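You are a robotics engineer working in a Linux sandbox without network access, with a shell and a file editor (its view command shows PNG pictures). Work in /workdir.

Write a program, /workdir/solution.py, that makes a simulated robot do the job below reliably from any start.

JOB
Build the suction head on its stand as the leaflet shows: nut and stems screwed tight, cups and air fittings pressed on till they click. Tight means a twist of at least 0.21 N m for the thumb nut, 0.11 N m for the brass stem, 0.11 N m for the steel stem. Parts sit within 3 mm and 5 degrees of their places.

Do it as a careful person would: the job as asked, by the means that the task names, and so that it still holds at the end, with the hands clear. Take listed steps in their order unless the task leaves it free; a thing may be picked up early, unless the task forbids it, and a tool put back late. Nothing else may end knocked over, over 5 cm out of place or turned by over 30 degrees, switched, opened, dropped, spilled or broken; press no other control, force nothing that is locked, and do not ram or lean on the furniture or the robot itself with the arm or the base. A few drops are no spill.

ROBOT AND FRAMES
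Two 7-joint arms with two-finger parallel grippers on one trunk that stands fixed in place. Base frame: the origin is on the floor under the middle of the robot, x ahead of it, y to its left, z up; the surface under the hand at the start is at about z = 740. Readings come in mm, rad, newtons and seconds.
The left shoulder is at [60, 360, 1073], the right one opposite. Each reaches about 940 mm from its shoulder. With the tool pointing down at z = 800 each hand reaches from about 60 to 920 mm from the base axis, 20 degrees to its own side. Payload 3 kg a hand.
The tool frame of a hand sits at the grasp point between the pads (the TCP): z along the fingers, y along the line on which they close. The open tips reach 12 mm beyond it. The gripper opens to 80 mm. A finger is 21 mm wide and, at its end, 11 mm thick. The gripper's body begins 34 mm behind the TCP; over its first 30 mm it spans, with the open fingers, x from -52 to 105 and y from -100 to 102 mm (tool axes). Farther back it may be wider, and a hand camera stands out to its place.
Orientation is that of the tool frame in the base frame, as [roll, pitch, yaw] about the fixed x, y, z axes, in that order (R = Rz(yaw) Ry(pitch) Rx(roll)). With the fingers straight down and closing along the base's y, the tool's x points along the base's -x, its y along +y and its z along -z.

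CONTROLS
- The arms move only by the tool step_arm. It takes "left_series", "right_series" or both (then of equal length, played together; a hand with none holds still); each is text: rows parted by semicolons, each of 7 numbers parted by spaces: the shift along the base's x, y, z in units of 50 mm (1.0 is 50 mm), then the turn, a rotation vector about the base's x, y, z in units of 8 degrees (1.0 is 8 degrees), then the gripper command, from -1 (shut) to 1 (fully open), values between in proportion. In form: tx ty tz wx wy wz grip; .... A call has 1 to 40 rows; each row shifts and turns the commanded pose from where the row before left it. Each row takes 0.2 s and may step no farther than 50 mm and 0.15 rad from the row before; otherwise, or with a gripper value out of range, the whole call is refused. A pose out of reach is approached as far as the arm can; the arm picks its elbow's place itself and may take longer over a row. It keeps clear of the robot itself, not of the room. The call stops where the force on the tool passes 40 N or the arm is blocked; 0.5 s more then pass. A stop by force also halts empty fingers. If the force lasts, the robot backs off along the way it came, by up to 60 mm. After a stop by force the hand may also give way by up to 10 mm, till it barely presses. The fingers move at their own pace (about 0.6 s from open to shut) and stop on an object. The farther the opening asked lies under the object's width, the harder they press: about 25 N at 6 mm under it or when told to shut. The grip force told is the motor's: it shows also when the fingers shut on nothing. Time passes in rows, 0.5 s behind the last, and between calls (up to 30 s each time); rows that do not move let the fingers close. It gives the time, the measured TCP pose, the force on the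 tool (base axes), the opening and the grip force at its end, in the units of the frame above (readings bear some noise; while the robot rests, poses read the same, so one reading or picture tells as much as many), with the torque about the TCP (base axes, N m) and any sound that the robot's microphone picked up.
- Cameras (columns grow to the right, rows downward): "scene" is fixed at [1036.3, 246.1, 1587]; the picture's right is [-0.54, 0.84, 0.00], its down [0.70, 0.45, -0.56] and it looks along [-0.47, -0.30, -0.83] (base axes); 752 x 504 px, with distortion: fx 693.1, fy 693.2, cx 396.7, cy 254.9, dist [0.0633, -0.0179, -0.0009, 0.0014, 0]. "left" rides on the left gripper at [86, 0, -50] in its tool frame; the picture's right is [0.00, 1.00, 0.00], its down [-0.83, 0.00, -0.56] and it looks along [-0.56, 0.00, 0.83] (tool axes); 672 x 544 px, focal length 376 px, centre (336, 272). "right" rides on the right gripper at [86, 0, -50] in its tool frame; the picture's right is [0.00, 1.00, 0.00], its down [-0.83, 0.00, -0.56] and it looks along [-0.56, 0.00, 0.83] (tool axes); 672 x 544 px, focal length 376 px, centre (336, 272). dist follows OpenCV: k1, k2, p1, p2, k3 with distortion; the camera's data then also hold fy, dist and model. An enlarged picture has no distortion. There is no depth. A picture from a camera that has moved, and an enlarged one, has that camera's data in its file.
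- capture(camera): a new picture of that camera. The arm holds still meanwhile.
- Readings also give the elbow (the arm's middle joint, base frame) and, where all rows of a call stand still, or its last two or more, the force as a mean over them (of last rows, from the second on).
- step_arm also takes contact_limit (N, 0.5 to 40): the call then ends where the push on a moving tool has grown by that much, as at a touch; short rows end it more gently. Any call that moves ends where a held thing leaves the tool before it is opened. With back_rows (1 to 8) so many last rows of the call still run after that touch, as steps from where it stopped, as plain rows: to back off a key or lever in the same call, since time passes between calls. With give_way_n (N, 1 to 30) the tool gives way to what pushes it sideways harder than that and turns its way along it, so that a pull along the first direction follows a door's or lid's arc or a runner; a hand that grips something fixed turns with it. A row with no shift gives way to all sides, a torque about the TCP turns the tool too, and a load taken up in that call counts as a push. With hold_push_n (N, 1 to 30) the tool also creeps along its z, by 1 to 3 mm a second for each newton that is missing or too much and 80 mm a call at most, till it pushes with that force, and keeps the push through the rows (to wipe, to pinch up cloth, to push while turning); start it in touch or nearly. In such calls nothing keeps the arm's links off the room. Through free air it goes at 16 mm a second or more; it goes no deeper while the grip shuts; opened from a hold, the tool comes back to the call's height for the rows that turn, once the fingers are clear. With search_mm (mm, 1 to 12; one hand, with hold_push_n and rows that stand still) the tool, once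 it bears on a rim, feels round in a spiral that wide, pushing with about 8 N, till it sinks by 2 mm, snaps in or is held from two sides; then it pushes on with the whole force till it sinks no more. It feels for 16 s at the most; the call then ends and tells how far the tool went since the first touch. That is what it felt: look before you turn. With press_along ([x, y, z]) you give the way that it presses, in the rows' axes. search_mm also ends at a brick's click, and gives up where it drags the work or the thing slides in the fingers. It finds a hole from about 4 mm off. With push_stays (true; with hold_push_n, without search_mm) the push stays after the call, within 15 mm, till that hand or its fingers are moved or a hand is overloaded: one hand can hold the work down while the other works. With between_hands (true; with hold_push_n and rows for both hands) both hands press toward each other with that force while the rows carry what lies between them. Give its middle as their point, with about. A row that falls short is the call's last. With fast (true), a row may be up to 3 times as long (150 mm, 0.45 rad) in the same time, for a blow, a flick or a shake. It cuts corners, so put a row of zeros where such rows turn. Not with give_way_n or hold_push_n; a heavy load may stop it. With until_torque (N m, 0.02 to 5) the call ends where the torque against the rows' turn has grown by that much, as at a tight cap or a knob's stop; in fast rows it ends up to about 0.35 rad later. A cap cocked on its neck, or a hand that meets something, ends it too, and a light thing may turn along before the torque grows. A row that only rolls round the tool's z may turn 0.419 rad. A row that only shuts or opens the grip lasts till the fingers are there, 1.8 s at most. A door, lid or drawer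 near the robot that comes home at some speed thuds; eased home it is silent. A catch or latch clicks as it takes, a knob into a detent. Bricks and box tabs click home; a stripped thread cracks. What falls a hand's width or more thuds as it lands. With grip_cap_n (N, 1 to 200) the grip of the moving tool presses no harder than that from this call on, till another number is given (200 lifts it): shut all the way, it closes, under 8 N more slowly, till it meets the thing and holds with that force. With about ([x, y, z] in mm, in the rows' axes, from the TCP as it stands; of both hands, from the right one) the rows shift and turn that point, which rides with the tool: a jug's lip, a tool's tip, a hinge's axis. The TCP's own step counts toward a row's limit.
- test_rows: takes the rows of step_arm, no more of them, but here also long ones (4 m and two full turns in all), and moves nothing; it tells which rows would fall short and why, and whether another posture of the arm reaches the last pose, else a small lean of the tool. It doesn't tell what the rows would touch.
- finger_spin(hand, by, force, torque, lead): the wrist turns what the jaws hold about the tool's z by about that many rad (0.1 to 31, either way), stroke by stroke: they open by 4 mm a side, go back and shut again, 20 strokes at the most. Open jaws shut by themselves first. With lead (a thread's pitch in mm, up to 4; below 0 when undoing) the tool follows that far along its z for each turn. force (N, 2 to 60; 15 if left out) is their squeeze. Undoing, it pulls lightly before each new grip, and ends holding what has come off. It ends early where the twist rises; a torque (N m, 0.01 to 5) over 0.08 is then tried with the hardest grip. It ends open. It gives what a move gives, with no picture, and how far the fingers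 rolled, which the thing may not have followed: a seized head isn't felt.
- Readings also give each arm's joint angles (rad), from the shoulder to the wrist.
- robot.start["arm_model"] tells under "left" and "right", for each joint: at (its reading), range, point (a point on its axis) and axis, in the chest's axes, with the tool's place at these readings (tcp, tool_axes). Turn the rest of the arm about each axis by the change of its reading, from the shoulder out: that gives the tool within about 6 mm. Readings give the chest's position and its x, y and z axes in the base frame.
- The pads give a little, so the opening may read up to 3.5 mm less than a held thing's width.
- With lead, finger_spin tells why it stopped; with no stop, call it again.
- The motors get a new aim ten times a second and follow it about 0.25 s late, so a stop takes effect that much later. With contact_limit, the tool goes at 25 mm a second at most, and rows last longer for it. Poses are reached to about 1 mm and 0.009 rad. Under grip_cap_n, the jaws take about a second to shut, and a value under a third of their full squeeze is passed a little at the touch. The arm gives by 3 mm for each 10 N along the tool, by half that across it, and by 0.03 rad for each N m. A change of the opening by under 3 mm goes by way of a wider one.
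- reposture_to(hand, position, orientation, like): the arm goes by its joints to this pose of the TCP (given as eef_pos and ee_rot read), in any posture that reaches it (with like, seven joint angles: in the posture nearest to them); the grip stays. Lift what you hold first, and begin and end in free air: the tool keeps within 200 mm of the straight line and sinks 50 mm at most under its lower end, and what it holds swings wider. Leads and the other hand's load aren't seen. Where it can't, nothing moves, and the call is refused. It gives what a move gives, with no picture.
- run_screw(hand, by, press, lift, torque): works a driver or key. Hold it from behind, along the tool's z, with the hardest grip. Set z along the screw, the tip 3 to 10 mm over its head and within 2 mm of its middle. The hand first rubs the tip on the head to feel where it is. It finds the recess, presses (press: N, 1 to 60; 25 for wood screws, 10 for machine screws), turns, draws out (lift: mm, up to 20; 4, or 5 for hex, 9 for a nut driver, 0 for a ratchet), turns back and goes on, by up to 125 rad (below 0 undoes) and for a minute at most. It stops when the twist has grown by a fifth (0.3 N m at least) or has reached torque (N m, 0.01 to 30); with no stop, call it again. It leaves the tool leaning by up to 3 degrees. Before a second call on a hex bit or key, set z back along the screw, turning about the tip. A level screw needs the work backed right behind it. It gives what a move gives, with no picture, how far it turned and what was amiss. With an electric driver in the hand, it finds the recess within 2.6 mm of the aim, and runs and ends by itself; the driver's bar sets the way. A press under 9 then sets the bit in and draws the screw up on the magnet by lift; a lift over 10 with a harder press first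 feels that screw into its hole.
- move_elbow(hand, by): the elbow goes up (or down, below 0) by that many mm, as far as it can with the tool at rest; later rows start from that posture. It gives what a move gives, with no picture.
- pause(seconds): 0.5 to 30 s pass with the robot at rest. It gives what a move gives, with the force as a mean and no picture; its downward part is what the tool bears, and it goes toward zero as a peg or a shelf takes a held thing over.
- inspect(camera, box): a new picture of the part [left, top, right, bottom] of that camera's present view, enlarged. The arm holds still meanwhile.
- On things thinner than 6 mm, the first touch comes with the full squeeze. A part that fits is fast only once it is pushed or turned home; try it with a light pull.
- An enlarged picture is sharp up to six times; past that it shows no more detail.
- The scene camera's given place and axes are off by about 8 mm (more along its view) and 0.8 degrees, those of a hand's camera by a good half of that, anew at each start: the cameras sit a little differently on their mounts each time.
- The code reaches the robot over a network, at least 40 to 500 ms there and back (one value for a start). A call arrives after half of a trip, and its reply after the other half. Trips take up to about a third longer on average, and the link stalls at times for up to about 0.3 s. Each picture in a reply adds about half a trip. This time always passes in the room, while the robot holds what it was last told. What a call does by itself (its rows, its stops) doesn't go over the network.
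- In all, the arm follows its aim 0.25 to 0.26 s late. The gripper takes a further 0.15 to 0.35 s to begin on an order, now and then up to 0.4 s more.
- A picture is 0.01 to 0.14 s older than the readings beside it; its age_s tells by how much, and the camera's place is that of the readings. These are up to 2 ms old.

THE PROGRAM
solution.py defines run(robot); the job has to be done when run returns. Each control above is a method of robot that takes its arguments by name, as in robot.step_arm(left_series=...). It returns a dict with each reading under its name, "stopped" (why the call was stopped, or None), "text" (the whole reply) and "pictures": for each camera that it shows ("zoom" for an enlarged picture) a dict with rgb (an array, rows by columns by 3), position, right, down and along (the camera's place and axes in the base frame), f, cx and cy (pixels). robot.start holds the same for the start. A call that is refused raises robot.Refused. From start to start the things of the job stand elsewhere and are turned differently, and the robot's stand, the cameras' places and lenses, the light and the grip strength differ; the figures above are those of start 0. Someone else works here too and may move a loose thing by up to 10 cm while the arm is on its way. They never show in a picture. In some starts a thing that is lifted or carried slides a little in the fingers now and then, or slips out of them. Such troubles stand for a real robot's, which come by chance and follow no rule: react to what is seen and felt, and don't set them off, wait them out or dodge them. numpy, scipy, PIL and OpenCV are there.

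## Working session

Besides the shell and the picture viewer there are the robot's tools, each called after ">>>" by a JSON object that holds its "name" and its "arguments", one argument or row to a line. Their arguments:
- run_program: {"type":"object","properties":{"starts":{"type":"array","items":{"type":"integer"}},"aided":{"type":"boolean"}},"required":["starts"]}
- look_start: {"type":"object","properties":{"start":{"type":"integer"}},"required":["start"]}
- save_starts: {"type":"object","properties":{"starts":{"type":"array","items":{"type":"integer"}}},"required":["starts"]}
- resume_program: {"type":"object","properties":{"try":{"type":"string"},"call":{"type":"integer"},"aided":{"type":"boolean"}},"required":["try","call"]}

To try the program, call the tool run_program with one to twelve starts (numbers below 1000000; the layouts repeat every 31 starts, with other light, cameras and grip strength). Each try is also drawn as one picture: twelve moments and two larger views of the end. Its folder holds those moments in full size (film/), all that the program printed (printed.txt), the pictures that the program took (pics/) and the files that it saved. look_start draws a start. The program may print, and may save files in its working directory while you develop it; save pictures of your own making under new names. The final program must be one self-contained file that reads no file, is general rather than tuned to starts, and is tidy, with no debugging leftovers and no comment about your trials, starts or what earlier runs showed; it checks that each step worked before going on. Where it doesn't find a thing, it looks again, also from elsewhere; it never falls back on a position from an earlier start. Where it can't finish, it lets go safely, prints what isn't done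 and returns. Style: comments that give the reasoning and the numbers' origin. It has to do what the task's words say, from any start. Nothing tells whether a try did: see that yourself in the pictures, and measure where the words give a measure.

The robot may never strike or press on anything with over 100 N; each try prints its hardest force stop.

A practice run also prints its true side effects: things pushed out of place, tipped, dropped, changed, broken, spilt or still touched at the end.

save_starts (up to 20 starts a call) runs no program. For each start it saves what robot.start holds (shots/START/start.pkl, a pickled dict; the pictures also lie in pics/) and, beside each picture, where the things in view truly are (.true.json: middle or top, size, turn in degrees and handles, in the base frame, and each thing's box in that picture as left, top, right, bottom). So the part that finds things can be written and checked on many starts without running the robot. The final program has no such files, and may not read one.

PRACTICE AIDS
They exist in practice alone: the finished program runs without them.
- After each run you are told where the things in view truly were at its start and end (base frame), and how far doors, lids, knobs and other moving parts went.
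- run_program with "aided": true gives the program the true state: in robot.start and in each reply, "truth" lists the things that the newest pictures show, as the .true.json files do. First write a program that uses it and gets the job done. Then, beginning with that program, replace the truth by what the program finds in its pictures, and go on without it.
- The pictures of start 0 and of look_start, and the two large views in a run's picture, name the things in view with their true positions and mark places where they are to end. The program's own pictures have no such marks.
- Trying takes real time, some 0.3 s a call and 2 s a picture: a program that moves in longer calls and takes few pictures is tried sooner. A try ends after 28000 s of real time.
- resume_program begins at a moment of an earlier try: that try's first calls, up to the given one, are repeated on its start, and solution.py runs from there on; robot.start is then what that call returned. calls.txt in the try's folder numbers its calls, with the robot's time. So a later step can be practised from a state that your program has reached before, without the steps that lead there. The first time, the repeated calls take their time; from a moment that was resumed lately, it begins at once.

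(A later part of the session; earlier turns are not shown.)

```bash
cd /workdir && cat src/40_arm.py src/50_space.py
```

```text
# ---------------------------------------------------------------------------
# An arm: what it can reach, and its controls in terms of poses.
# ---------------------------------------------------------------------------

POINTING_DOWN = np.diag([-1.0, 1.0, -1.0])


def tool_axes(yaw, lean=(0, 0, 0)):
    """Fingers down and turned by yaw (at 0 the camera is on the robot's side), then leant by a rotation vector."""
    return turn(lean) @ turn(UP * yaw) @ POINTING_DOWN


def pitched(yaw, pitch=0.0):
    """Fingers down, turned by yaw and tipped about the closing line; above 0 the camera's side rises."""
    return tool_axes(yaw) @ turn([0, pitch, 0])


def staring(point, distance, axes):
    """The tool's pose at which its camera has a point in the middle of the picture, so far away."""
    return Pose(point - axes @ LENS.out([0, 0, distance]), axes)


def yaw_and_lean(axes):
    lean = swing(-UP, axes[:, 2])
    return bearing((lean.T @ axes @ POINTING_DOWN)[:, 0]), turn_of(lean)


def line(start, end, step, long_way=False):
    """Poses from start to end, one for each row; a row may turn 0.15 rad (task sheet)."""
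    (yaw, lean), (end_yaw, end_lean) = yaw_and_lean(start.R), yaw_and_lean(end.R)
    spin = wrap(end_yaw - yaw)
    spin -= 2 * np.pi * np.sign(spin) * long_way
    count = max(1, int(np.ceil(max(length(end.p - start.p) / step, np.hypot(spin, length(end_lean - lean)) / 0.135))))
    return [Pose(start.p + (end.p - start.p) * share, tool_axes(yaw + spin * share, lean + (end_lean - lean) * share))
            for share in np.arange(1, count + 1) / count]


class Joints:
    """The arm's model from robot.start, to tell beforehand whether and how it reaches a pose."""

    # Straighter than this the elbow gains next to no reach, and the arm falls short.
    # A pose is only chosen with some bend to spare, as the elbow may drift on the way there.
    LEAST_BEND, SPARE_BEND = 0.6, 0.12

    def __init__(self, start, name):
        model = start["arm_model"][name]
        chest = Pose(start["chest position"], np.transpose(start["chest axes"]))
        self.at = np.array(model["at"])
        self.points, self.axes = chest.out(model["point"]), unit(np.array(model["axis"]) @ chest.R.T)
        self.tool = chest @ Pose(model["tcp"], Rotation.from_matrix(np.transpose(model["tool_axes"])).as_matrix())
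        self.low, self.high = np.array(model["range"]).T + [[0.08], [-0.08]]
        self.low[3] = self.LEAST_BEND
        self.shoulder = self.points[0]

    def forward(self, angles):
        """The tool's pose, and a point and the axis of each joint."""
        R, p, points, axes = np.eye(3), np.zeros(3), [], []
        for point, axis, angle in zip(self.points, self.axes, angles - self.at):
            points.append(R @ point + p)
            axes.append(R @ axis)
            R = R @ turn(axis * angle)
            p = points[-1] - R @ point
        return Pose(p, R) @ self.tool, np.array(points), np.array(axes)

    def solve(self, pose, angles=None):
        """Joint angles for a pose, with the elbow up, or None.
        From given angles it does as the robot does in one row: the least change, so the elbow drifts."""
        upright_elbow = angles is None
        low = self.low + self.SPARE_BEND * np.eye(7)[3] * upright_elbow
        if upright_elbow:
            angles = self.at.copy()
            swivel = bearing(pose.p - self.shoulder) - bearing(self.tool.p - self.shoulder)
            angles[0] += swivel * self.axes[0, 2]
            middle = (self.low[6] + self.high[6]) / 2
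            spin = yaw_and_lean(pose.R)[0] - yaw_and_lean(self.tool.R)[0] - swivel
            angles[6] = middle + wrap(angles[6] + spin * self.axes[6, 2] - middle)
        for _ in range(25):
            tool, points, axes = self.forward(angles)
            error = np.r_[pose.p - tool.p, 300 * cv2.Rodrigues(pose.R @ tool.R.T)[0].ravel()]
            if length(error) < 1.0:
                return angles
            slopes = np.r_[np.cross(axes, tool.p - points).T, 300 * axes.T]
            inverse = slopes.T @ np.linalg.inv(slopes @ slopes.T + 100 * np.eye(6))
            lift = -0.1 * angles[2] * np.eye(7)[2] * upright_elbow
            step = inverse @ (error - slopes @ lift) + lift
            angles = np.clip(angles + step * min(1, 0.5 / np.abs(step).max()), low, self.high)
        return None

    def body(self, angles):
        """Balls (centres and radii) that cover the arm from the elbow on, and then the hand."""
        tool, points, axes = self.forward(angles)
        wrist, back, across = points[4], axes[4] * np.sign(axes[4] @ (points[3] - points[4])), axes[5]
        arm = [(wrist + back * along, 66) for along in (0, 80, 160, 240, 320, 384)]
        arm += [(wrist + back * along + across * side, 58) for along in (0, 80) for side in (-65, 65)]
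        arm += [(points[3] + axes[3] * side, 66) for side in (-60, 60)] + [(points[2], 66)]
        arm += [(tool.out([0, 0, z]), 52) for z in (-200, -250)]
        hand = [(tool.out(centre), 60) for centre in ([0, -65, -85], [0, 65, -85], [0, 0, -20], [65, 0, -75], [0, 0, -140])]
        return np.array([ball[0] for ball in arm + hand]), np.array([ball[1] for ball in arm + hand]), len(arm)

    def may_reach(self, pose):
        """A quick first test: the wrist's distance from the shoulder (719 mm with the arm straight)."""
        flange = pose.out([0, 0, -207]) - self.shoulder
        along = flange @ pose.axis
        return np.hypot(along, length(flange - along * pose.axis) - 88) < 715


class Arm:
    def __init__(self, robot, name):
        self.robot, self.name = robot, name
        self.joints, self.camera = Joints(robot.start, name), Camera()
        self.side = np.sign(self.joints.shoulder[1])
        self.order = 80.0  # the opening asked for
        # The part in the hand, where and by which plan it was taken, and its pose in the tool frame: then, and now.
        self.load = self.origin = self.plan = self.taken = self.hold = None
        self.hover = None  # while the hand is among things: the place in free air that it came from
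        self.read(robot.start)

    def read(self, reply):
        self.pose = Pose(reply[self.name + "_eef_pos"],
                         Rotation.from_euler("xyz", reply[self.name + "_ee_rot"]).as_matrix())
        self.width = reply[self.name + "_gripper_width"]
        self.angles = np.array(reply[self.name + "_joint angles"])
        self.force = np.array(reply.get(self.name + "_mean force", reply[self.name + "_contact_force"]))
        self.moment = np.array(reply[self.name + "_moment"])
        self.stopped, self.text = reply["stopped"], reply["text"]
        if self.load:
            self.load.pose = self.pose @ self.hold

    def ask(self, control, **arguments):
        try:
            reply = getattr(self.robot, control)(**arguments)
        except self.robot.Refused as refusal:
            raise Setback(f"{control} was refused: {refusal}") from refusal
        if self.load and re.search(r"heard:.*(snap|click)", reply["text"]):
            self.load.clicked = True
        return reply

    def call(self, control, **arguments):
        self.read(self.ask(control, **arguments))
        if self.load and ("left the tool" in (self.stopped or "") or self.width < 3):
            part = self.load
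            self.read(self.ask("pause", seconds=1.0))
            if self.width < 3:
                self.load = None
                part.forget()
                self.grip(10)
            raise Setback(f"the {part.name} has slipped")
        return not self.stopped

    def follow(self, poses, **options):
        """Steps through the poses, counted from where the tool is. False if it was stopped on the way."""
        rows = [[*((b.p - a.p) / 50), *(np.degrees(turn_of(b.R @ a.R.T)) / 8), self.order / 40 - 1]
                for a, b in zip([self.pose] + poses, poses)]
        for first in range(0, len(rows), 40):
            series = "; ".join(" ".join(f"{value:.5f}" for value in row) for row in rows[first:first + 40])
            if not self.call("step_arm", **{self.name + "_series": series}, **options):
                return False
        return True

    def move(self, pose, step=30, **options):
        return self.follow(line(self.pose, pose, step), **options)

    def rest(self, rows=2, **options):
        return self.follow([self.pose] * rows, **options)

    def settle(self, pose, within=0.5, tries=3):
        """The joints stick by up to a millimetre, so the last bit across goes by the readings."""
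        for _ in range(tries):
            if length((pose.p - self.pose.p)[:2]) < within:
                break
            self.follow([Pose([*pose.p[:2], self.pose.p[2]], self.pose.R)] * 2)

    def grip(self, width):
        self.order = float(np.clip(width, 0, 80))
        self.rest(1)

    def view(self, point=None, size=None):
        """A picture: all of it, or enlarged to so many mm round a point."""
        if point is None:
            return self.as_view(self.ask("capture", camera=self.name)["pictures"][self.name])
        whole = self.robot.start["pictures"][self.name]
        frame = np.array(whole["rgb"].shape[1::-1])
        local = (self.pose @ LENS @ self.camera.error).into(point)
        # Past six times an enlarged picture shows no more (task sheet).
        half = frame / 2 * np.clip(size * whole["f"] / local[2] / frame[1], 1 / 6, 0.98)
        centre = np.clip(local[:2] / local[2] * whole["f"] + [whole["cx"], whole["cy"]], half, frame - half)
        return self.as_view(self.enlarged(np.r_[centre - half, centre + half]))

    def enlarged(self, corners):
        return self.ask("inspect", camera=self.name, box=[int(v) for v in corners])["pictures"]["zoom"]

    def panorama(self):
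        """The whole view with twice the detail, put together from its four quarters."""
        height, width = np.array(self.robot.start["pictures"][self.name]["rgb"].shape[:2]) // 2
        return self.as_view(mosaic([[self.enlarged([x, y, x + width, y + height]) for x in (0, width)] for y in (0, height)]))

    def as_view(self, picture):
        self.camera.compare(picture["position"], (self.pose @ LENS).p)
        return View(picture, self.camera, fingers(self.pose, self.width))


# ---------------------------------------------------------------------------
# Free space: how near a pose comes to things, and ways from one pose to another.
# ---------------------------------------------------------------------------

class Space:
    """What one arm has to keep clear of, as it is known now."""

    FAR = 30.0  # gaps are told up to this width
    TRAVEL_GAP = 20.0  # over half a row's step, so that nothing is passed through between two rows

    def __init__(self, bench, arm, things=None, around=None):
        """The other arm counts as at home: it is sent there before this one moves."""
        self.arm, self.table, self.leaflet, self.stand = arm, bench.table, bench.leaflet, bench.stand
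        self.cloud = np.concatenate([thing.cloud for thing in things or bench.things()])
        self.tops = np.concatenate([thing.cloud[::3] for thing in things or bench.things() if thing is not bench.leaflet])
        if around is not None:
            self.cloud = self.cloud[np.linalg.norm(self.cloud[:, :2] - around[:2], axis=1) < 230]
        other = bench.other(arm)
        self.balls, self.radii, _ = other.joints.body(other.joints.solve(bench.home(other)))

    def hand_gap(self, tool, width, most=FAR):
        hand = Hand(width)
        return min(hand.lowest(tool) - self.table, hand.gap(tool, self.cloud, most))

    def thing_gap(self, thing):
        return min(self.FAR, thing.gap(self.cloud), thing.cloud[:, 2].min() - self.table)

    def arm_gap(self, angles):
        centres, radii, count = self.arm.joints.body(angles)
        apart = np.linalg.norm(centres[:, None] - self.balls, axis=2) - radii[:, None] - self.radii
        wall = WALL - self.stand.pose.into(centres)[:, 1] - radii
        gaps = [apart.min(), wall.min()]
        for centre, radius, leaflet in zip(centres[:count], radii, self.leaflet.distance(centres[:count])):
            gaps += [leaflet - radius, centre[2] - radius - self.table]
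            if centre[2] - radius < self.table + 170:  # the finished head is 143 mm high
                gaps.append(np.linalg.norm(self.tops - centre, axis=1).min() - radius)
        return min(gaps)

    def reaches(self, tool):
        """Whether the arm gets there without touching the wall, the things on the bench or the other arm."""
        if not self.arm.joints.may_reach(tool):
            return False
        angles = self.arm.joints.solve(tool)
        return angles is not None and self.arm_gap(angles) > 8

    def gap(self, tool):
        """For the hand as it is now, with its load."""
        gap = self.hand_gap(tool, max(self.arm.width, self.arm.order))
        return min(gap, self.thing_gap(Thing(self.arm.load.shape, tool @ self.arm.hold))) if self.arm.load else gap

    def allows(self, poses):
        """Near its two ends a way may be as close to things as the ends are."""
        ends = [(end.p, self.gap(end)) for end in (self.arm.pose, poses[-1])]
        angles = self.arm.angles
        arm_gap = min(5, self.arm_gap(angles) - 1)
        for pose in poses:
            angles = self.arm.joints.solve(pose, angles)
            need = min([self.TRAVEL_GAP] + [gap - 1 + 0.1 * length(pose.p - p) for p, gap in ends])
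            if angles is None or self.arm_gap(angles) < arm_gap or self.gap(pose) < need:
                return False
        return True

    def lowest(self, tool):
        """Height of the lowest point of the hand and its load above the table."""
        load = [(tool @ self.arm.hold).out(self.arm.load.shape.cloud)[:, 2].min()] if self.arm.load else []
        return min([Hand(self.arm.width).lowest(tool)] + load) - self.table

    def route(self, goal, step=36):
        """Up, across and down. The lowest way is taken, as a load may slip, but none under 85 mm:
        that clears any loose part, also one that isn't where it was seen."""
        start = self.arm.pose
        for height in (0, 85, 130, 175, 230, 300, 360):
            if height == 0 and length(goal.p[:2] - start.p[:2]) > 30:
                continue
            a, b = (end.raised(max(0.0, height - self.lowest(end))) for end in (start, goal))
            # The last choice is by a place in front of the shoulder, where the wrist is free to turn.
            detour = Pose([520, 130 * self.arm.side, max(a.p[2], b.p[2])], tool_axes(-0.6 * self.arm.side))
            for corners, long_way in (([a, b], False), ([a, b], True), ([a, detour, b], False)):
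                legs = zip([start] + corners, corners + [goal])
                poses = [pose for c, d in legs if c is not d and (length(c.p - d.p) > 0.1 or c.R.tolist() != d.R.tolist())
                         for pose in line(c, d, step, long_way and c is a and d is b)]
                if not poses or self.allows(poses):
                    return poses
        return None
```

```bash
cd /workdir && cat src/55_bench.py
```

```text
# ---------------------------------------------------------------------------
# The bench as it is known, and the looking that keeps it known.
# ---------------------------------------------------------------------------

NO_SHIFT = np.zeros((1, 3))


class Bench:
    # Places and yaws from which a hand's camera, 20 degrees off the vertical, takes in the whole bench.
    # The fingertips then are 360 mm up, a hand's width over the leaflet.
    LOOKOUTS = [([400, -60, 460], 0.0), ([600, 230, 450], -1.57), ([800, -20, 450], -3.13)]

    def __init__(self, robot):
        self.arms = [Arm(robot, "left"), Arm(robot, "right")]
        self.working = self.arms[0]
        self.table = 740.0  # "about", by the task sheet; measured along with the stand
        self.stand = self.tray = self.leaflet = self.mat = None
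        self.bare = np.zeros(Chart.GRID.shape[:2], bool)  # where the mat holds nothing but known things
        self.parts = parts_of_the_job()
        self.swing = 0.0  # pins and dowels have play, so the head can swing about its stud by a degree or two
        self.blocked = []  # tool poses on the way down to which the hand met something

    # What is where.

    def other(self, arm):
        return self.arms[arm is self.arms[0]]

    def loose(self):
        return [part for part in self.parts if part.pose and not part.done and all(part is not arm.load for arm in self.arms)]

    def next_part(self):
        return next((part for part in self.parts if not part.done), None)

    def fixed(self):
        return [self.stand, self.tray, self.leaflet] + [part for part in self.parts if part.done]

    def things(self):
        return self.fixed() + self.loose()

    def near(self, thing, within=60):
        return [other for other in self.things() if other is not thing and other.gap(thing.cloud[::5]) < within]

    def seat(self, part):
        return self.stand.pose @ upright([0, 0, 0], self.swing) @ part.seat

    def swung(self, swing):
        self.swing = swing
        for part in self.parts:
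            if part.done:
                part.pose = self.seat(part)

    def workplace(self):
        """The mat in front of the leaflet, as far as a tipped hand reaches; parts may overhang its edge."""
        shoulders = np.min([np.linalg.norm((Chart.GRID - arm.joints.shoulder)[..., :2], axis=2) for arm in self.arms], axis=0)
        return (self.mat > -12) & (self.leaflet.pose.into(Chart.GRID)[..., 1] < 10) & (shoulders < 940)

    def toll(self, arm):
        """What it costs a plan to change arms, and to bring in one whose camera isn't checked yet."""
        return 0.4 * (arm is not self.working) + 0.8 * (not arm.camera.known)

    def places(self, part, tilt=0.0):
        """Free places on the mat for a part, as (cost, pose), cheapest first. Good ones are near,
        well away from other things and from the mat's edge, and in easy reach of a hand that points down."""
        def clearance(blocked):
            return ndimage.distance_transform_edt(~blocked) * Chart.CELL

        free = clearance(footprint([thing for thing in self.things() if thing is not part]) | ~(self.bare & self.workplace()))
        prices = 0.04 * np.maximum(0, 35 - free) + 0.03 * np.maximum(0, 55 - clearance(footprint([self.stand]))) \
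            + 0.04 * np.maximum(0, 50 - self.mat) + 99 * (free < 10)
        spots = Chart.GRID[::8, ::8][free[::8, ::8] > 14] + UP * self.table
        away = np.linalg.norm((spots - part.middle)[:, :2], axis=1)
        reach = np.min([self.toll(arm) + 0.02 * np.maximum(0, np.linalg.norm((spots - arm.joints.shoulder)[:, :2], axis=1) - 700)
                        for arm in self.arms], axis=0)
        places = []
        for yaw in np.arange(0, 6.2, np.pi / 4) if tilt else np.arange(0, part.period, np.pi / 4) if part.period else [0.0]:
            outline = part.resting(np.zeros(3), yaw, tilt).out(part.shape.cloud[::9])
            costs = prices[Chart.cells(spots[:, None] + outline)].max(1) + reach + 0.003 * away + 0.5 * (away < 25)
            for _ in range(3 if tilt or part.period else 8):
                if len(costs) and costs.min() < 99:
                    spot = spots[costs.argmin()]
                    places.append((costs.min(), part.resting(spot, yaw, tilt)))
                    costs[np.linalg.norm(spots - spot, axis=1) < 45] = 99
        return sorted(places, key=lambda place: place[0])

    # Getting about.

    def home(self, arm):
        """High in front of the shoulder, out of the other arm's way. Any nearer, and the elbow would swing outward."""
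        return Pose([540, 360 * arm.side, self.table + 500], tool_axes(0))

    def go(self, arm, goal):
        """Brings a hand to a pose by a free way, with the other one at home."""
        self.go_home(self.other(arm))
        self.working = arm
        self.travel(arm, goal)

    def go_home(self, arm):
        if length(arm.pose.p - self.home(arm).p) > 30:
            self.travel(arm, self.home(arm))

    def travel(self, arm, goal):
        poses = Space(self, arm).route(goal)
        if poses is None or (abs(arm.angles[2]) > 0.6 and arm.angles[1] > 0.3):
            # The elbow has drifted to one side; on top, it leaves the arm the most room.
            arm.call("move_elbow", hand=arm.name, by=100)
            note("elbow", arm.angles, poses is None, arm.stopped)
            poses = Space(self, arm).route(goal)
        if poses is None:
            raise NoWay(f"there is no free way for the {arm.name} hand")
        if not arm.follow(poses + [goal]):
            raise Setback(f"the {arm.name} hand was stopped on its way: {arm.stopped}")
        if length(arm.pose.p - goal.p) > 8:
            raise Setback(f"the {arm.name} hand fell short")

    # Looking.

    def lookouts(self):
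        return [staring(np.array(place) + UP * self.table, 0, pitched(yaw, 0.25)) for place, yaw in self.LOOKOUTS]

    def first_look(self):
        """Finds the stand and the leaflet. Till then the hands stay above anything that a bench may hold."""
        left, right = self.arms
        for arm in self.arms:
            arm.move(arm.pose.raised(max(0.0, self.table + 390 - arm.pose.p[2])), 40)
        right.move(self.home(right), 45)
        views = []
        for pose in self.lookouts():
            left.follow(line(left.pose, pose, 45) + [pose] * 2)
            views.append(left.panorama())
        left.camera.cast = np.median([c for c in (mat_colour(view.rgb) for view in views) if c is not None], axis=0)
        self.stand = find_stand(views, self.table)
        fit(self.stand, views, [15, 15, 4, 0, 0, 0.1], (10, 7, 5, 3, 2, 1.5, 1), cameras=[left.camera])
        self.table = self.stand.pose.p[2]
        self.tray = Thing(TRAY, self.stand.pose @ TRAY_ON_BENCH)
        self.leaflet = find_leaflet(views, self.stand)
        fit(self.leaflet, views, [15, 15, 0, 0, 0, 0.1], (16, 12, 8, 5, 3, 2))
        self.mat = mat_outline(views, self.table)
        return views

    def viewpoint(self, arm, point, distance, yaw, pitch, space):
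        """A free pose from which the camera looks at a point, as near to the wish as can be; None if there is none."""
        for more, turned, tipped in sorted(itertools.product((0, 40, 90), np.arange(-3, 3.1, 0.3), (0, 0.3, -0.3, 0.6)),
                                           key=lambda c: c[0] / 80 + abs(c[1]) + 1.5 * abs(c[2])):
            pose = staring(point, distance + more, pitched(yaw + turned, pitch + tipped))
            if arm.joints.may_reach(pose) and space.lowest(pose) > 85 and space.hand_gap(pose, 80) > 20 \
                    and space.reaches(pose) and in_sight(point[None], (pose @ LENS).p, [self.leaflet])[0]:
                return pose
        return None

    def go_if_free(self, arm, pose):
        """One place to look from is as good as the next, so those without a way to them are left out."""
        arm.order = 80.0
        try:
            self.go(arm, pose)
        except NoWay:
            return False
        return True

    def calibrate(self, arm, views):
        """The camera's mount is off by some mm. Seen from all round, the stand stays put only if that is allowed for."""
        seat, space = self.stand.pose.out([0, 0, SEAT_TOP]), Space(self, arm)
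        ahead = bearing(seat - arm.joints.shoulder)
        first = arm is self.arms[0]
        for yaw, pitch in ((-3.0, 0.0), (-2.0, 0.7), (-1.0, 0.0), (0.2, 0.0), (1.4, 0.5)):
            pose = self.viewpoint(arm, seat, 170, ahead + yaw * arm.side, pitch, space)
            if pose and self.go_if_free(arm, pose):
                views = views + [arm.view(seat, 110)]
                if not first and len(views) < 4:
                    views.append(arm.view())
        if len(views) < 5:
            raise Setback(f"the {arm.name} camera doesn't get to see the stand")
        if not first:
            arm.camera.cast = np.median([c for c in (mat_colour(view.rgb) for view in views[1:4:2]) if c is not None], axis=0)
        freedom = [5, 5, 4, 0, 0, 0.02] if first else [0.5, 0.5, 0.3, 0, 0, 0.002]
        share = fit(self.stand, views, freedom, (2, 1.5, 1, 0.7, 0.5, 0.4) if first else (10, 7, 5, 3, 2, 1, 0.7, 0.5, 0.4),
                    others=self.near(self.stand), cameras=[arm.camera])
        note("calibrated", arm.name, share, self.stand.pose.p, self.stand.pose.yaw, arm.camera.shift, arm.camera.error.p)
        arm.camera.known = True
        self.table = self.stand.pose.p[2]
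        self.tray.pose = self.stand.pose @ TRAY_ON_BENCH

    def views_of(self, spot, distance, size):
        """Pictures of a place, so many mm across, from up to three sides; by the other arm if this one can't get there."""
        views = []
        for arm in sorted(self.arms, key=self.toll):
            ahead, space = bearing(spot - arm.joints.shoulder), Space(self, arm)
            for yaw in (-2.7, -1.0, 0.7)[::-1 if arm.angles[6] > -0.8 else 1]:
                pose = self.viewpoint(arm, spot, distance, ahead + yaw * arm.side, 0.15, space)
                if pose and not arm.camera.known:
                    self.calibrate(arm, [])
                if pose and self.go_if_free(arm, pose):
                    views.append(arm.view(spot, size))
            if views:
                break
        return views

    def stand_on_support(self, part):
        """A part that stands has its foot at the height of what is under it, which is known better than pictures tell."""
        if part.pose.tilt < 0.01:
            plumb = part.pose.out(part.shape.middle * [1, 1, 0]) + UP * np.arange(5, -5, -0.1)[:, None]
            solid = np.min([plumb[:, 2] - self.table] + [thing.distance(plumb) for thing in self.near(part, 10)], axis=0) < 0.05
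            if solid.any() and not solid[0]:
                part.pose = part.pose.raised(plumb[solid.argmax(), 2] - part.pose.p[2])

    def survey(self, views, region):
        """Forgets the parts in the region that are no longer where they were, and looks for all that are missing:
        the plain ones first, so that they are ruled out for the rest."""
        for part in self.loose():
            if region[Chart.cells(part.middle)] \
                    and best_match(part.shape, [part.pose], square(3, 1.5), views, 2, self.near(part))[0] < 0.65 * part.sure:
                note("gone", part.name)
                part.forget()
        for part in (self.parts[k] for k in (2, 0, 1, 4, 5, 8, 7, 9, 10, 6, 3)):
            if part.pose is None:
                score, pose = Finder(views, self.things(), self.table, region).search(part)
                note("search", part.name, score, pose and pose.p, pose and pose.tilt)
                if score > 0.8 * part.sure:
                    part.pose = pose
                    self.stand_on_support(part)
        seen = Chart.layers(views, "mat", self.table).max(0)
        bare = ndimage.binary_closing((seen.filled(0) > 0.5) | footprint(self.things(), 8), iterations=3)
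        self.bare = np.where(region & ~np.ma.getmaskarray(seen), bare, self.bare)

    def look_round(self, spot):
        """Someone may move a thing by 100 mm (task sheet); one that fell seldom gets farther."""
        spot = np.array([*spot[:2], self.table + 15])
        views = self.views_of(spot, 280, 320)
        if views:
            self.survey(views, self.workplace() & (np.linalg.norm((Chart.GRID - spot)[..., :2], axis=2) < 135))

    def look_all_over(self):
        arm = self.arms[0]
        self.survey([arm.panorama() for pose in self.lookouts() if self.go_if_free(arm, pose)], self.workplace())

    def find_at_seat(self, part, views):
        """Looks for a part on or in its seat, anywhere from home to just about to enter."""
        seat, others = self.seat(part), [other for other in self.fixed() if other is not part]
        poses = [seat @ upright([0, 0, 0], yaw) for yaw in (np.arange(0, np.pi, 0.2) if part.period == np.pi else [0.0])]
        shifts = np.concatenate([square(3, 1.5) + UP * height for height in np.arange(0, part.entry + 2, 1.5)])
        thing = Thing(part.shape, best_match(part.shape, poses, shifts, views, 2, others)[1])
        share = fit(thing, views, [1.5, 1.5, 2, 0, 0, 0.05 * bool(part.period)], others=others)
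        score = likeness(thing, NO_SHIFT, views, 1, others)[0]
        note("at seat?", part.name, thing.pose.p - seat.p, wrap(thing.pose.yaw - seat.yaw), share, score)
        return thing.pose if score > 0.7 * part.sure and share > 0.55 else None

    def at_seat(self, part):
        off = part.pose.p - self.seat(part).p
        return part.pose.tilt < 0.01 and length(off[:2]) < 5 and -3 < off[2] < part.entry + 3

    def seek(self, part):
        """Looks where it was last, then all over, then at one piece of the bench after the other from nearer by."""
        seated = Thing(part.shape, self.seat(part))
        if part.last_place is not None and length((part.last_place - seated.middle)[:2]) < 25:
            part.pose = self.find_at_seat(part, self.views_of(seated.middle, 190, 2.2 * part.shape.radius + 40))
        if part.last_place is not None and part.pose is None:
            self.look_round(part.last_place)
        if part.pose is None:
            self.look_all_over()
        for spot in Chart.GRID[20::85, 20::85][ndimage.binary_dilation(self.workplace(), iterations=20)[20::85, 20::85]]:
            if part.pose is None:
                self.look_round(spot)
        if part.pose is None:
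            raise Setback(f"the {part.name} is nowhere to be seen")

    def examine(self, part):
        """How a part lies that doesn't stand has to be measured from close by and from several sides."""
        views = self.views_of(part.middle, 170 + part.shape.radius, 2.2 * part.shape.radius + 40)
        others, before = self.near(part), part.pose
        part.pose = best_match(part.shape, [part.pose], square(6, 1.5), views, 2, others)[1]
        share = fit(part, views, [3, 3, 3, 0.2, 0.2, 0.2], (3, 2, 1.5, 1, 0.7, 0.5, 0.4), others)
        score = likeness(part, NO_SHIFT, views, 1, others)[0]
        note("examined", part.name, part.pose.p - before.p, before.tilt, part.pose.tilt, share, score)
        part.examined = True
        if score < 0.7 * part.sure:
            part.miss()
```

```bash
cd /workdir && cat src/60_grips.py
```

```text
# ---------------------------------------------------------------------------
# Choosing a grip that is free both where the part is and where it is to go.
# ---------------------------------------------------------------------------

HOVER = 50.0  # so far above a grip the camera has the part near the middle of its picture


class Grip:
    """The tool's pose on a part that has spin 0, and the width between the pads."""

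    def __init__(self, local, width, cost, along=0.0, thin=False):
        self.local, self.width, self.cost, self.along, self.thin = local, width, cost, along, thin
        self.endwise = abs(local.R[2, 1]) > 0.5

    def tool(self, pose, spin):
        return pose @ upright([self.along, 0, 0], spin) @ self.local

    def suits(self, part):
        """The pads meet the part before anything else of the hand does, and cover enough of it."""
        points = self.tool(Pose(), np.pi / 2 * (part.shape is FLANGE)).into(part.shape.cloud)
        touching = np.abs(np.abs(points[:, 1]) - self.width / 2) < 1.0
        held = points[touching & under_pads(points, 2.5), 1]
        return held.min(initial=0) < 0 < held.max(initial=0) and Hand(self.width + 4).gap(Pose(), points, 5) > 1


def under_pads(points, margin):
    return (np.abs(points[:, 0]) < 10.5 - margin) & (points[:, 2] > -5.5 + margin) & (points[:, 2] < 12 - margin)


def band_grip(band, pitch, offset, cost):
    """The pads on one of a part's bands, the hand tipped about the closing line and set off to one side."""
    along, lowest, width = band
    tool, heights = Pose([offset, 0, 0], pitched(0, pitch)), np.arange(-20, 20, 0.1)
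    tool = tool.raised(lowest - heights[under_pads(tool.into(heights[:, None] * UP), 0)].min(initial=20))
    if abs(pitch) < 1.2:
        # A tipped finger's corner must stay above what the part stands on.
        tool = tool.raised(max(0.0, 1.3 - Hand(0).lowest(tool, fingers_only=True)))
    return Grip(tool, width, cost, along, 0 < lowest < 2)


@functools.lru_cache(None)
def band_grips(part, pitches, offsets=(0, 3, -3, 6, -6, 8, -8, 9.5, -9.5, 11, -11)):
    """Cheapest first. Tipped with the camera's side up, the hand has more room and a steeper view than the other way."""
    grips = [band_grip(band, pitch, offset, 0.5 * rank + 2.5 * abs(pitch) + 0.3 * (pitch < 0) + 0.12 * abs(offset))
             for (rank, band), pitch, offset in itertools.product(enumerate(part.bands), pitches, offsets)
             if (band[1] < 0) == (abs(pitch) > np.pi / 2)]
    return sorted((grip for grip in grips if grip.suits(part)), key=lambda grip: grip.cost)


@functools.lru_cache(None)
def end_grips(part):
    """A lying part between its two ends, for where there is no room beside it."""
    height = part.shape.cloud[:, 2].max()
    grips = [Grip(Pose([above, aside, height / 2], [[0, 0, -1], [-side, 0, 0], [0, side, 0]]), height, 3 + 0.12 * (above + abs(aside)))
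             for above, aside, side in itertools.product((0, 3, 5, 7, 9), (0, 4, -4, 8, -8), (1, -1))]
    return sorted((grip for grip in grips if grip.suits(part)), key=lambda grip: grip.cost)


def mounting_grips(part):
    """What is screwed on has to lie along the tool's z. Between the cups only a hand tipped far over has room."""
    if part.twist:
        return band_grips(part, (0,), (0,))
    return band_grips(part, (0, 0.15, -0.15, 0.3, -0.3, 0.45) + (0.85, 0.95, 1.05) * (part.shape is FITTING))


def moving_grips(part):
    """To set a lying part up, the hand is tipped one way as it takes it and the other way as it sets it down."""
    if part.pose.tilt < 0.5:
        return band_grips(part, (0, 0.15, -0.15, 0.3, -0.3, 0.45, -0.45, 0.6, 0.75, 0.9))
    grips = band_grips(part, tuple(side * pitch for pitch in np.arange(0.3, 2.9, 0.05) for side in (1, -1)))
    return grips + end_grips(part) if part.pose.lying else grips


# The hand at one end of a plan: turned by spin about the part's axis, and opened so far. The way is the shift
# from there to free air: it goes up, and then perhaps out to the side.
Stance = collections.namedtuple("Stance", "cost spin opening way")


class Plan:
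    """Which arm takes a part with which grip, and how it stands at the part and at the goal."""

    def __init__(self, arm, grip, take, leave, goal, skew=0.0):
        self.arm, self.grip, self.take, self.leave, self.goal, self.skew = arm, grip, take, leave, goal, skew
        self.cost = grip.cost + take.cost + leave.cost

    def turned(self, pose):
        """The part's pose at a goal: it is turned about its axis by what the two stances differ."""
        return pose @ upright([0, 0, 0], self.leave.spin - self.take.spin)


def shifts_along(way):
    """The gap to what a part stands on is left aside by counting from 4 mm up."""
    up, out = way * UP, way * [1, 1, 0]
    return [UP * height for height in (4, 15, 28) if height < way[2]] \
        + [up + out * share for share in ((0, 0.15, 0.3, 0.6, 1) if out.any() else (0,))]


class Planner:
    SPINS = np.arange(24) * np.pi / 12

    def __init__(self, bench, part, things=None):
        self.bench, self.part = bench, part
        self.things = [thing for thing in things or bench.things() if thing is not part]
        # The same questions come up again and again.
        self.space, self.room, self.best_stance = map(functools.lru_cache(None), (self.space, self.room, self.best_stance))
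        # Where there is no room to grip a lying part square, the fingers may turn it as they shut.
        skews = (0.3, -0.3, 0.6, -0.6) if part.pose.lying else ()
        self.skews = {part.pose: 0.0} | {part.skewed(skew): skew for skew in skews}

    def spins(self, grip, pose):
        """The tool arm is gripped across; a part that doesn't stand is gripped with the closing line level."""
        if self.part.shape is ARM:
            return [0.0, np.pi]
        if abs(np.sin(pose.tilt)) < 0.25:
            return [] if grip.endwise else self.SPINS
        return bearing(pose.R[2]) + np.array([0, 0.3, -0.3, 0.6, -0.6] if grip.endwise else [0, np.pi])

    def space(self, arm, pose):
        return Space(self.bench, arm, self.things, pose.p)

    def ways(self, tool):
        """With their prices: straight up; or, for a hand tipped by over 45 degrees, just off the seat and then back."""
        yield 0.0, UP * max(HOVER, self.part.entry + 15)
        if tool.axis[2] > -0.7:
            yield 1.0, UP * (self.part.entry + 4) - 70 * unit(tool.axis * [1, 1, 0])

    def room(self, grip, pose, spin):
        """The stance with the most room for the hand and the part on their way; None where there is none."""
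        space, tool, skew, found = self.space(self.bench.working, pose), grip.tool(pose, spin), self.skews.get(pose), []
        cloud = self.part.cloud if skew else pose.out(self.part.shape.cloud)
        for play, price in ((14, 0.6), (22, 0.3), (32, 0)) if skew else ((4, 1.5), (7, 0.6), (14, 0)):
            opening = min(grip.width + play, 80)
            if space.hand_gap(tool, opening, 2) < 1.0:
                break
            for toll, way in self.ways(tool):
                shifts = shifts_along(way)
                gap = min(space.hand_gap(tool.shifted(shift), opening, 6) for shift in shifts)
                own = min(Hand(opening).gap(tool.shifted(shift), cloud, 3.5) for shift in [0 * UP] + shifts[:3])
                if gap > 1.2 and own > 1.5 and all(Thing(self.part.shape, pose.shifted(shift)).gap(space.cloud) > -1
                                                   for shift in shifts if shift[2] > self.part.entry + 3):
                    found.append(Stance(price + toll + 0.4 * max(0, 5 - min(gap, own + 2)), spin, opening, way))
                    break
        return min(found, key=lambda stance: stance.cost, default=None)

    def best_stance(self, arm, grip, pose, spins=None):
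        """The best way for this arm to have the part there, at one of the spins or at any; None if there is none."""
        choices, best = [], None
        for spin in spins or self.spins(grip, pose):
            tool = grip.tool(pose, spin)
            tried = any(length(tool.p - bad.p) < 12 and abs(tool.R[:, 1] @ bad.R[:, 1]) > 0.9 and tool.axis @ bad.axis > 0.98
                        for bad in self.bench.blocked)
            if tool.axis[2] < -0.3 and arm.joints.may_reach(tool) and not tried:
                # The middle of the wrist's range lies 0.78 rad to the inside of the arm's direction.
                aside = wrap(yaw_and_lean(tool.R)[0] - bearing(tool.p - arm.joints.shoulder) + 0.78 * arm.side)
                choices.append((0.06 * aside ** 2 + 0.5 * (1 + tool.axis[2]), spin, tool))
        for cost, spin, tool in sorted(choices, key=lambda choice: choice[0]):
            space = self.space(arm, pose)
            stance = None if best and cost >= best.cost - 0.05 else self.room(grip, pose, spin)
            if stance and (not best or cost + stance.cost < best.cost) \
                    and space.reaches(tool) and space.reaches(tool.shifted(stance.way).raised(30)):
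                best = stance._replace(cost=cost + stance.cost)
        return best

    def clears_table(self, grip, pose):
        """A quick first test, which holds for any place on the table."""
        tools = (grip.tool(pose, spin) for spin in self.spins(grip, pose)[:5])
        return any(tool.axis[2] < -0.3 and Hand(grip.width + 4).lowest(tool) > self.bench.table + 1 for tool in tools)

    def can_hold(self, grips, pose, dearest=np.inf):
        stances = (self.best_stance(arm, grip, pose) for grip in grips for arm in self.bench.arms)
        return any(stance and stance.cost < dearest for stance in stances)

    def leave(self, arm, grip, spin, goals, dearest=np.inf):
        """The cheapest of the goals for a part held like that, as (stance, goal); None if there is none."""
        best = None
        for cost, goal in goals:
            if cost < dearest - 0.2:
                # With holes to line up, the turn at the goal follows from the turn at the start.
                keyed = self.part.period and goal.tilt < 0.01
                stance = self.best_stance(arm, grip, goal, tuple(spin + np.arange(0, 6.2, self.part.period)) if keyed else None)
                if stance and cost + stance.cost < dearest:
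                    dearest = cost + stance.cost
                    best = (stance._replace(cost=dearest), goal)
        return best

    def plan(self, grips, goals):
        """The cheapest plan to bring the part to one of the goals, given as (cost, pose); None if there is none."""
        grips = [grip for grip in grips if goals and self.clears_table(grip, self.part.pose) and self.clears_table(grip, goals[0][1])]
        for start, skew in self.skews.items() if grips else ():
            free = not skew or Thing(self.part.shape, start.raised(3)).gap(self.space(self.bench.working, start).cloud) > 0
            plan = self.plan_from(start, grips, goals) if free else None
            if plan:
                return plan
        return None

    def plan_from(self, start, grips, goals):
        best, least = None, min(cost for cost, _ in goals)
        for grip, arm in itertools.product(grips, self.bench.arms):
            toll = self.bench.toll(arm)
            spare = best.cost - grip.cost - toll if best else np.inf
            # A single goal is the seat. There is least room there, so it is tried first.
            if spare < least + 0.3 or len(goals) == 1 and not self.part.period and not self.leave(arm, grip, 0, goals, spare):
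                continue
            for spins in [(spin,) for spin in self.spins(grip, start)] if self.part.period else [None]:
                take = spare > least + 0.3 and self.best_stance(arm, grip, start, spins)
                leave = take and self.leave(arm, grip, take.spin, goals, spare - take.cost)
                if leave:
                    best = Plan(arm, grip, take._replace(cost=take.cost + toll), *leave, self.skews.get(start, 0.0))
                    spare = best.cost - grip.cost - toll
        return best
```

```bash
cd /workdir && cat src/70_hands.py
```

```text
# ---------------------------------------------------------------------------
# Taking, carrying and fitting the parts.
# ---------------------------------------------------------------------------

DOWN = [0, 0, -1]


class Hands:
    """The single moves of the job, each checked by sight and by feel."""

    def __init__(self, bench):
        self.bench = bench

    # Seeing.

    def sight(self, arm, part):
        """Finds a part again, close to where it is thought to be, from where the hand is. Tells how far off that was."""
        views, others = [arm.view(part.middle, 2.2 * part.shape.radius + 20)], self.bench.near(part)
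        if part.shape is ARM:
            views.append(arm.view(part.pose.p, 90))
        turning = 0.1 * bool(part.period or part.pose.tilt > 0.01)
        thing = Thing(part.shape, best_match(part.shape, [part.pose], square(6, 1.5), views, 2, others, True)[1])
        share = fit(thing, views, [3, 3, 0, 0, 0, turning], others=others)
        score = likeness(thing, NO_SHIFT, views, 1, others, True)[0]
        note("sight", part.name, thing.pose.p - part.pose.p, wrap(thing.pose.yaw - part.pose.yaw), share, score)
        if score < 0.6 * part.sure or share < 0.5:
            part.miss()
            raise Setback(f"the {part.name} isn't where it should be")
        off, part.pose = length(thing.middle - part.middle), thing.pose
        return off

    def check_hold(self, arm):
        """Measures how far the part has slid down between the fingers. One picture tells no depth,
        so the part is kept on the plumb line on which it was taken."""
        part = arm.load
        view = arm.view(part.pose.p if part.shape is ARM else part.middle - 8 * UP, min(110, 2.2 * part.shape.radius + 35))
        pose, slides, found = view.tool @ arm.hold, np.arange(-1.5, 48, 1.5), []
        scores = likeness(Thing(part.shape, pose), -slides[:, None] * UP, [view], 2, past_fingers=True)
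        for slide in {0.0, slides[scores.argmax()]}:
            thing = Thing(part.shape, pose.raised(-slide))
            share = fit(thing, [view], [0.03, 0.03, 1.5, 0, 0, 0.03 * bool(part.period)])
            score = likeness(thing, NO_SHIFT, [view], 1, past_fingers=True)[0]
            note("hold", part.name, slide, thing.pose.p - pose.p, wrap(thing.pose.yaw - pose.yaw), share, score, arm.width)
            found.append((share * score * (0.8 if slide else 1), share, thing.pose))
        _, share, pose = max(found, key=lambda match: match[0])
        if share > 0.45:
            arm.hold = view.tool.inverse() @ pose
        if share < 0.3 or length(arm.hold.p - arm.taken.p) > 4:
            raise Setback(f"the {part.name} has slid in the fingers")

    def measure_head(self, arm, spot):
        """Finds the tool arm, or else the flange, on the stand, and with it how far the head has swung.
        Gives how far it stands off the stand's middle."""
        bench = self.bench
        guide = bench.parts[2 if bench.parts[2].done else 0]
        views, others = [arm.view(spot, 85), arm.view()], bench.near(guide) + [arm.load] * bool(arm.load)
        poses = [bench.seat(guide).turned(UP * (swing - bench.swing)) for swing in np.arange(-0.05, 0.051, 0.01)]
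        thing = Thing(guide.shape, best_match(guide.shape, poses, square(1.5, 1.5), views, 1.5, others, True)[1])
        share = fit(thing, views, [1, 1, 0, 0, 0, 0.015], others=others)
        off = thing.pose.p - bench.seat(guide).p
        note("head", off, bench.swing, wrap(thing.pose.yaw - bench.stand.pose.yaw), share)
        if share < 0.45 or length(off) > 2.5:
            return np.zeros(3)
        bench.swung(wrap(thing.pose.yaw - bench.stand.pose.yaw))
        return off

    # Going in among things, and out again.

    def approach(self, arm, tool, way, height):
        """From free air along a stance's way, to so high over the tool's pose. False if the hand met something."""
        arm.hover, above = tool.p + way, tool.raised(way[2])
        return arm.follow(line(arm.pose, above, 8) + line(above, tool.raised(height), 10), contact_limit=6)

    def withdraw(self, arm):
        """Back the way it came: up, and then out."""
        if arm.hover is not None:
            above = arm.pose.raised(max(0.0, arm.hover[2] - arm.pose.p[2]))
            if not arm.follow(line(arm.pose, above, 12) + line(above, Pose(arm.hover, above.R), 12), contact_limit=15):
                raise Setback(f"the {arm.name} hand is caught")
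            arm.hover = None

    def grasp(self, part, plan):
        """False if the part turns out to stand a little elsewhere, so that the plan has to be made anew."""
        arm, bench, (_, spin, opening, way) = plan.arm, self.bench, plan.take
        if not arm.camera.known:
            bench.calibrate(arm, [])
        arm.order = opening
        bench.go(arm, plan.grip.tool(part.skewed(plan.skew), spin).shifted(way))
        if self.sight(arm, part) > 2.5:
            return False
        pose = part.skewed(plan.skew)
        tool = plan.grip.tool(pose, spin)
        if self.approach(arm, tool, way, 5):
            # On a thin part every millimetre of pad counts, so the fingertips feel for what it lies on.
            arm.move(tool.raised(-1.8 * plan.grip.thin), 2, contact_limit=3)
        if arm.pose.p[2] > tool.p[2] + 2.5:
            bench.blocked.append(tool)
            part.forget()
            raise Setback(f"the hand met something beside the {part.name}")
        arm.grip(0)
        note("width", arm.width, plan.grip.width, arm.pose.p - tool.p)
        # The pads give by up to 3.5 mm (task sheet).
        if not -4 < arm.width - plan.grip.width < 2.5:
            part.forget()
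            arm.grip(opening)
            raise Setback(f"the fingers didn't close on the {part.name} as they should")
        # Closing, the pads bring it to their middle and square to them.
        hold, pads = arm.pose.inverse() @ pose, plan.grip.tool(Pose(), spin)
        centre = hold.out(pads.p)
        hold = hold.turned(turn_of(swing(hold.R @ pads.R[:, 1], [0, 1, 0])), centre).shifted(-centre * [0, 1, 0])
        arm.load, arm.hold, arm.taken, arm.plan, arm.origin = part, hold, hold, plan, pose
        part.examined = False
        return True

    def take(self, part, plan):
        if not self.grasp(part, plan):
            return False
        part.clicked = False
        self.withdraw(plan.arm)
        self.check_hold(plan.arm)
        return True

    def leaving(self, plan, goal):
        """The tool's pose that puts the part, as it is held now, at the goal."""
        return plan.turned(goal) @ plan.arm.hold.inverse()

    def let_go(self, arm, opening):
        arm.load = None
        arm.grip(opening)

    def put_down(self, part, plan):
        """Down till it touches the mat: that holds also if it hangs lower than was thought."""
        arm, tool = plan.arm, self.leaving(plan, plan.goal)
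        self.bench.go(arm, tool.shifted(plan.leave.way))
        if self.approach(arm, tool, plan.leave.way, 5):
            arm.move(tool.raised(-4), 1.5, contact_limit=3)
        note("put down", part.name, arm.pose.p - tool.p, arm.force, bool(arm.stopped))
        self.let_go(arm, plan.leave.opening)
        part.pose = plan.turned(plan.goal).shifted((arm.pose.p - tool.p) * [1, 1, 0])
        self.withdraw(arm)
        if plan.goal.tilt > 0.01:
            # On its side it settles and may roll, so it is looked for anew.
            part.forget()
        else:
            self.sight(arm, part)

    # Fitting a part.

    def line_up(self, part, plan):
        """Brings the part over its seat, measures both once more, and gives the tool's pose with the part seated."""
        arm, bench, off = plan.arm, self.bench, np.zeros(3)
        bench.go(arm, self.leaving(plan, bench.seat(part)).shifted(plan.leave.way))
        if part.shape not in (FLANGE, ARM):
            off = self.measure_head(arm, bench.seat(part).p + UP * part.entry)
        self.check_hold(arm)
        return self.leaving(plan, bench.seat(part).shifted(off))

    def enter(self, arm, part, tool):
        """Lowers the part till it bears. Where that is on a rim or a pin, it is felt round for the way in."""
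        def left():
            return 0.0 if part.clicked else arm.pose.p[2] - tool.p[2]

        arm.move(arm.pose.raised(-left() - 2), 3, contact_limit=5)
        note("lower", part.name, arm.pose.p - tool.p, arm.force, bool(arm.stopped))
        for width in (3, 4, 6):
            if left() < part.driven + 1.8 or left() > part.entry + 3.5:
                break
            if part.period and left() < part.entry - 4 or part.period and width > 3:
                # Its holes have to meet two pins: under a light push it is turned to and fro.
                hub = part.pose.p
                arm.follow([arm.pose.turned(UP * 0.07 * np.sin(a), hub) for a in np.arange(1, 17) * np.pi / 8],
                           hold_push_n=4, press_along=DOWN, give_way_n=4)
                note("wiggle", arm.pose.p - tool.p, arm.force, arm.stopped)
            if left() > part.driven + 1.8:
                arm.rest(5, hold_push_n=8, search_mm=width, press_along=DOWN)
                note("search", arm.pose.p - tool.p, arm.force, arm.stopped)
        if left() > part.driven + 1.8:
            raise Setback(f"the {part.name} doesn't go in")

    def screw(self, arm, part, tool):
        """Spins it down till the twist rises, then tries it with the hardest grip for half as much again as is asked."""
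        arm.load, wide = None, arm.width + 14
        for _ in range(6):
            # M8 has a pitch of 1.25 mm.
            arm.call("finger_spin", hand=arm.name, by=31, force=20, torque=1.5 * part.twist, lead=1.25)
            arm.order = arm.width
            note("spin", arm.pose.p - tool.p, arm.width, arm.text[arm.text.find("fingers rolled"):].replace("\n", " "))
            if "nothing" in (arm.stopped or ""):
                break
            if arm.stopped or arm.pose.p[2] < tool.p[2]:
                start = arm.pose
                arm.grip(0)
                before = arm.moment[2]
                arm.follow([arm.pose.turned(-UP * 0.03 * row) for row in range(1, 17)], until_torque=1.5 * part.twist)
                note("twist", before, arm.moment[2], arm.width, wrap(arm.pose.yaw - start.yaw), arm.stopped)
                tight = "torque" in (arm.stopped or "")
                arm.grip(wide)
                arm.move(Pose(arm.pose.p, start.R))
                if tight:
                    return
        part.forget()
        arm.grip(wide)
        raise Setback(f"the {part.name} doesn't get tight")

    def press(self, arm, part, tool):
        """Harder and harder till it clicks. If no click is heard, a pull too light to lift the head tells."""
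        for push in (12, 20, 30):
            if not part.clicked:
                arm.rest(5, hold_push_n=push, press_along=DOWN)
                note("press", push, arm.pose.p - tool.p, arm.force, arm.width, arm.stopped, part.clicked)
        if not part.clicked:
            arm.rest(5, hold_push_n=1, press_along=DOWN)
            if arm.move(arm.pose.raised(10), 1, contact_limit=4):
                raise Setback(f"the {part.name} doesn't click")
            part.clicked = True
            arm.move(tool, 1, contact_limit=6)

    def fasten(self, part, plan, tool):
        arm, bench = plan.arm, self.bench
        self.enter(arm, part, tool)
        if part.twist:
            self.screw(arm, part, tool)
        elif part.clicks:
            self.press(arm, part, tool)
        if not part.twist:
            self.let_go(arm, plan.leave.opening)
        part.pose, part.done = bench.seat(part), True
        self.withdraw(arm)
        if not part.clicks:
            self.measure_head(arm, part.pose.p + UP * part.entry)
            self.sight(arm, part)
            part.pose = bench.seat(part)

    def mount(self, part, plan):
        arm, tool = plan.arm, self.line_up(part, plan)
        checkpoint(self, "over " + part.name)
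        if self.approach(arm, tool, plan.leave.way, part.entry + 3):
            arm.settle(tool, 0.4)
        elif length((arm.pose.p - tool.p)[:2]) > 4:
            self.bench.blocked.append(tool)
            raise Setback(f"the hand met something beside the {part.name}'s seat")
        self.fasten(part, plan, tool)

    def centre(self, plan):
        """Shuts the fingers round the outer cup where that should be, which swings the head there."""
        arm, cup, (_, spin, opening, way) = plan.arm, self.bench.parts[8], plan.take
        arm.order = opening
        self.bench.go(arm, plan.grip.tool(cup.pose, spin).shifted(way))
        self.measure_head(arm, cup.pose.p - 50 * UP)
        if abs(self.bench.swing) < 0.007:
            return True
        tool = plan.grip.tool(self.bench.stand.pose @ cup.seat, spin)
        if self.approach(arm, tool, way, 0):
            arm.settle(tool, 0.3)
            arm.grip(0)
            note("centred", arm.pose.p - tool.p, arm.force, arm.width)
            arm.grip(opening)
        self.withdraw(arm)
        return False
```

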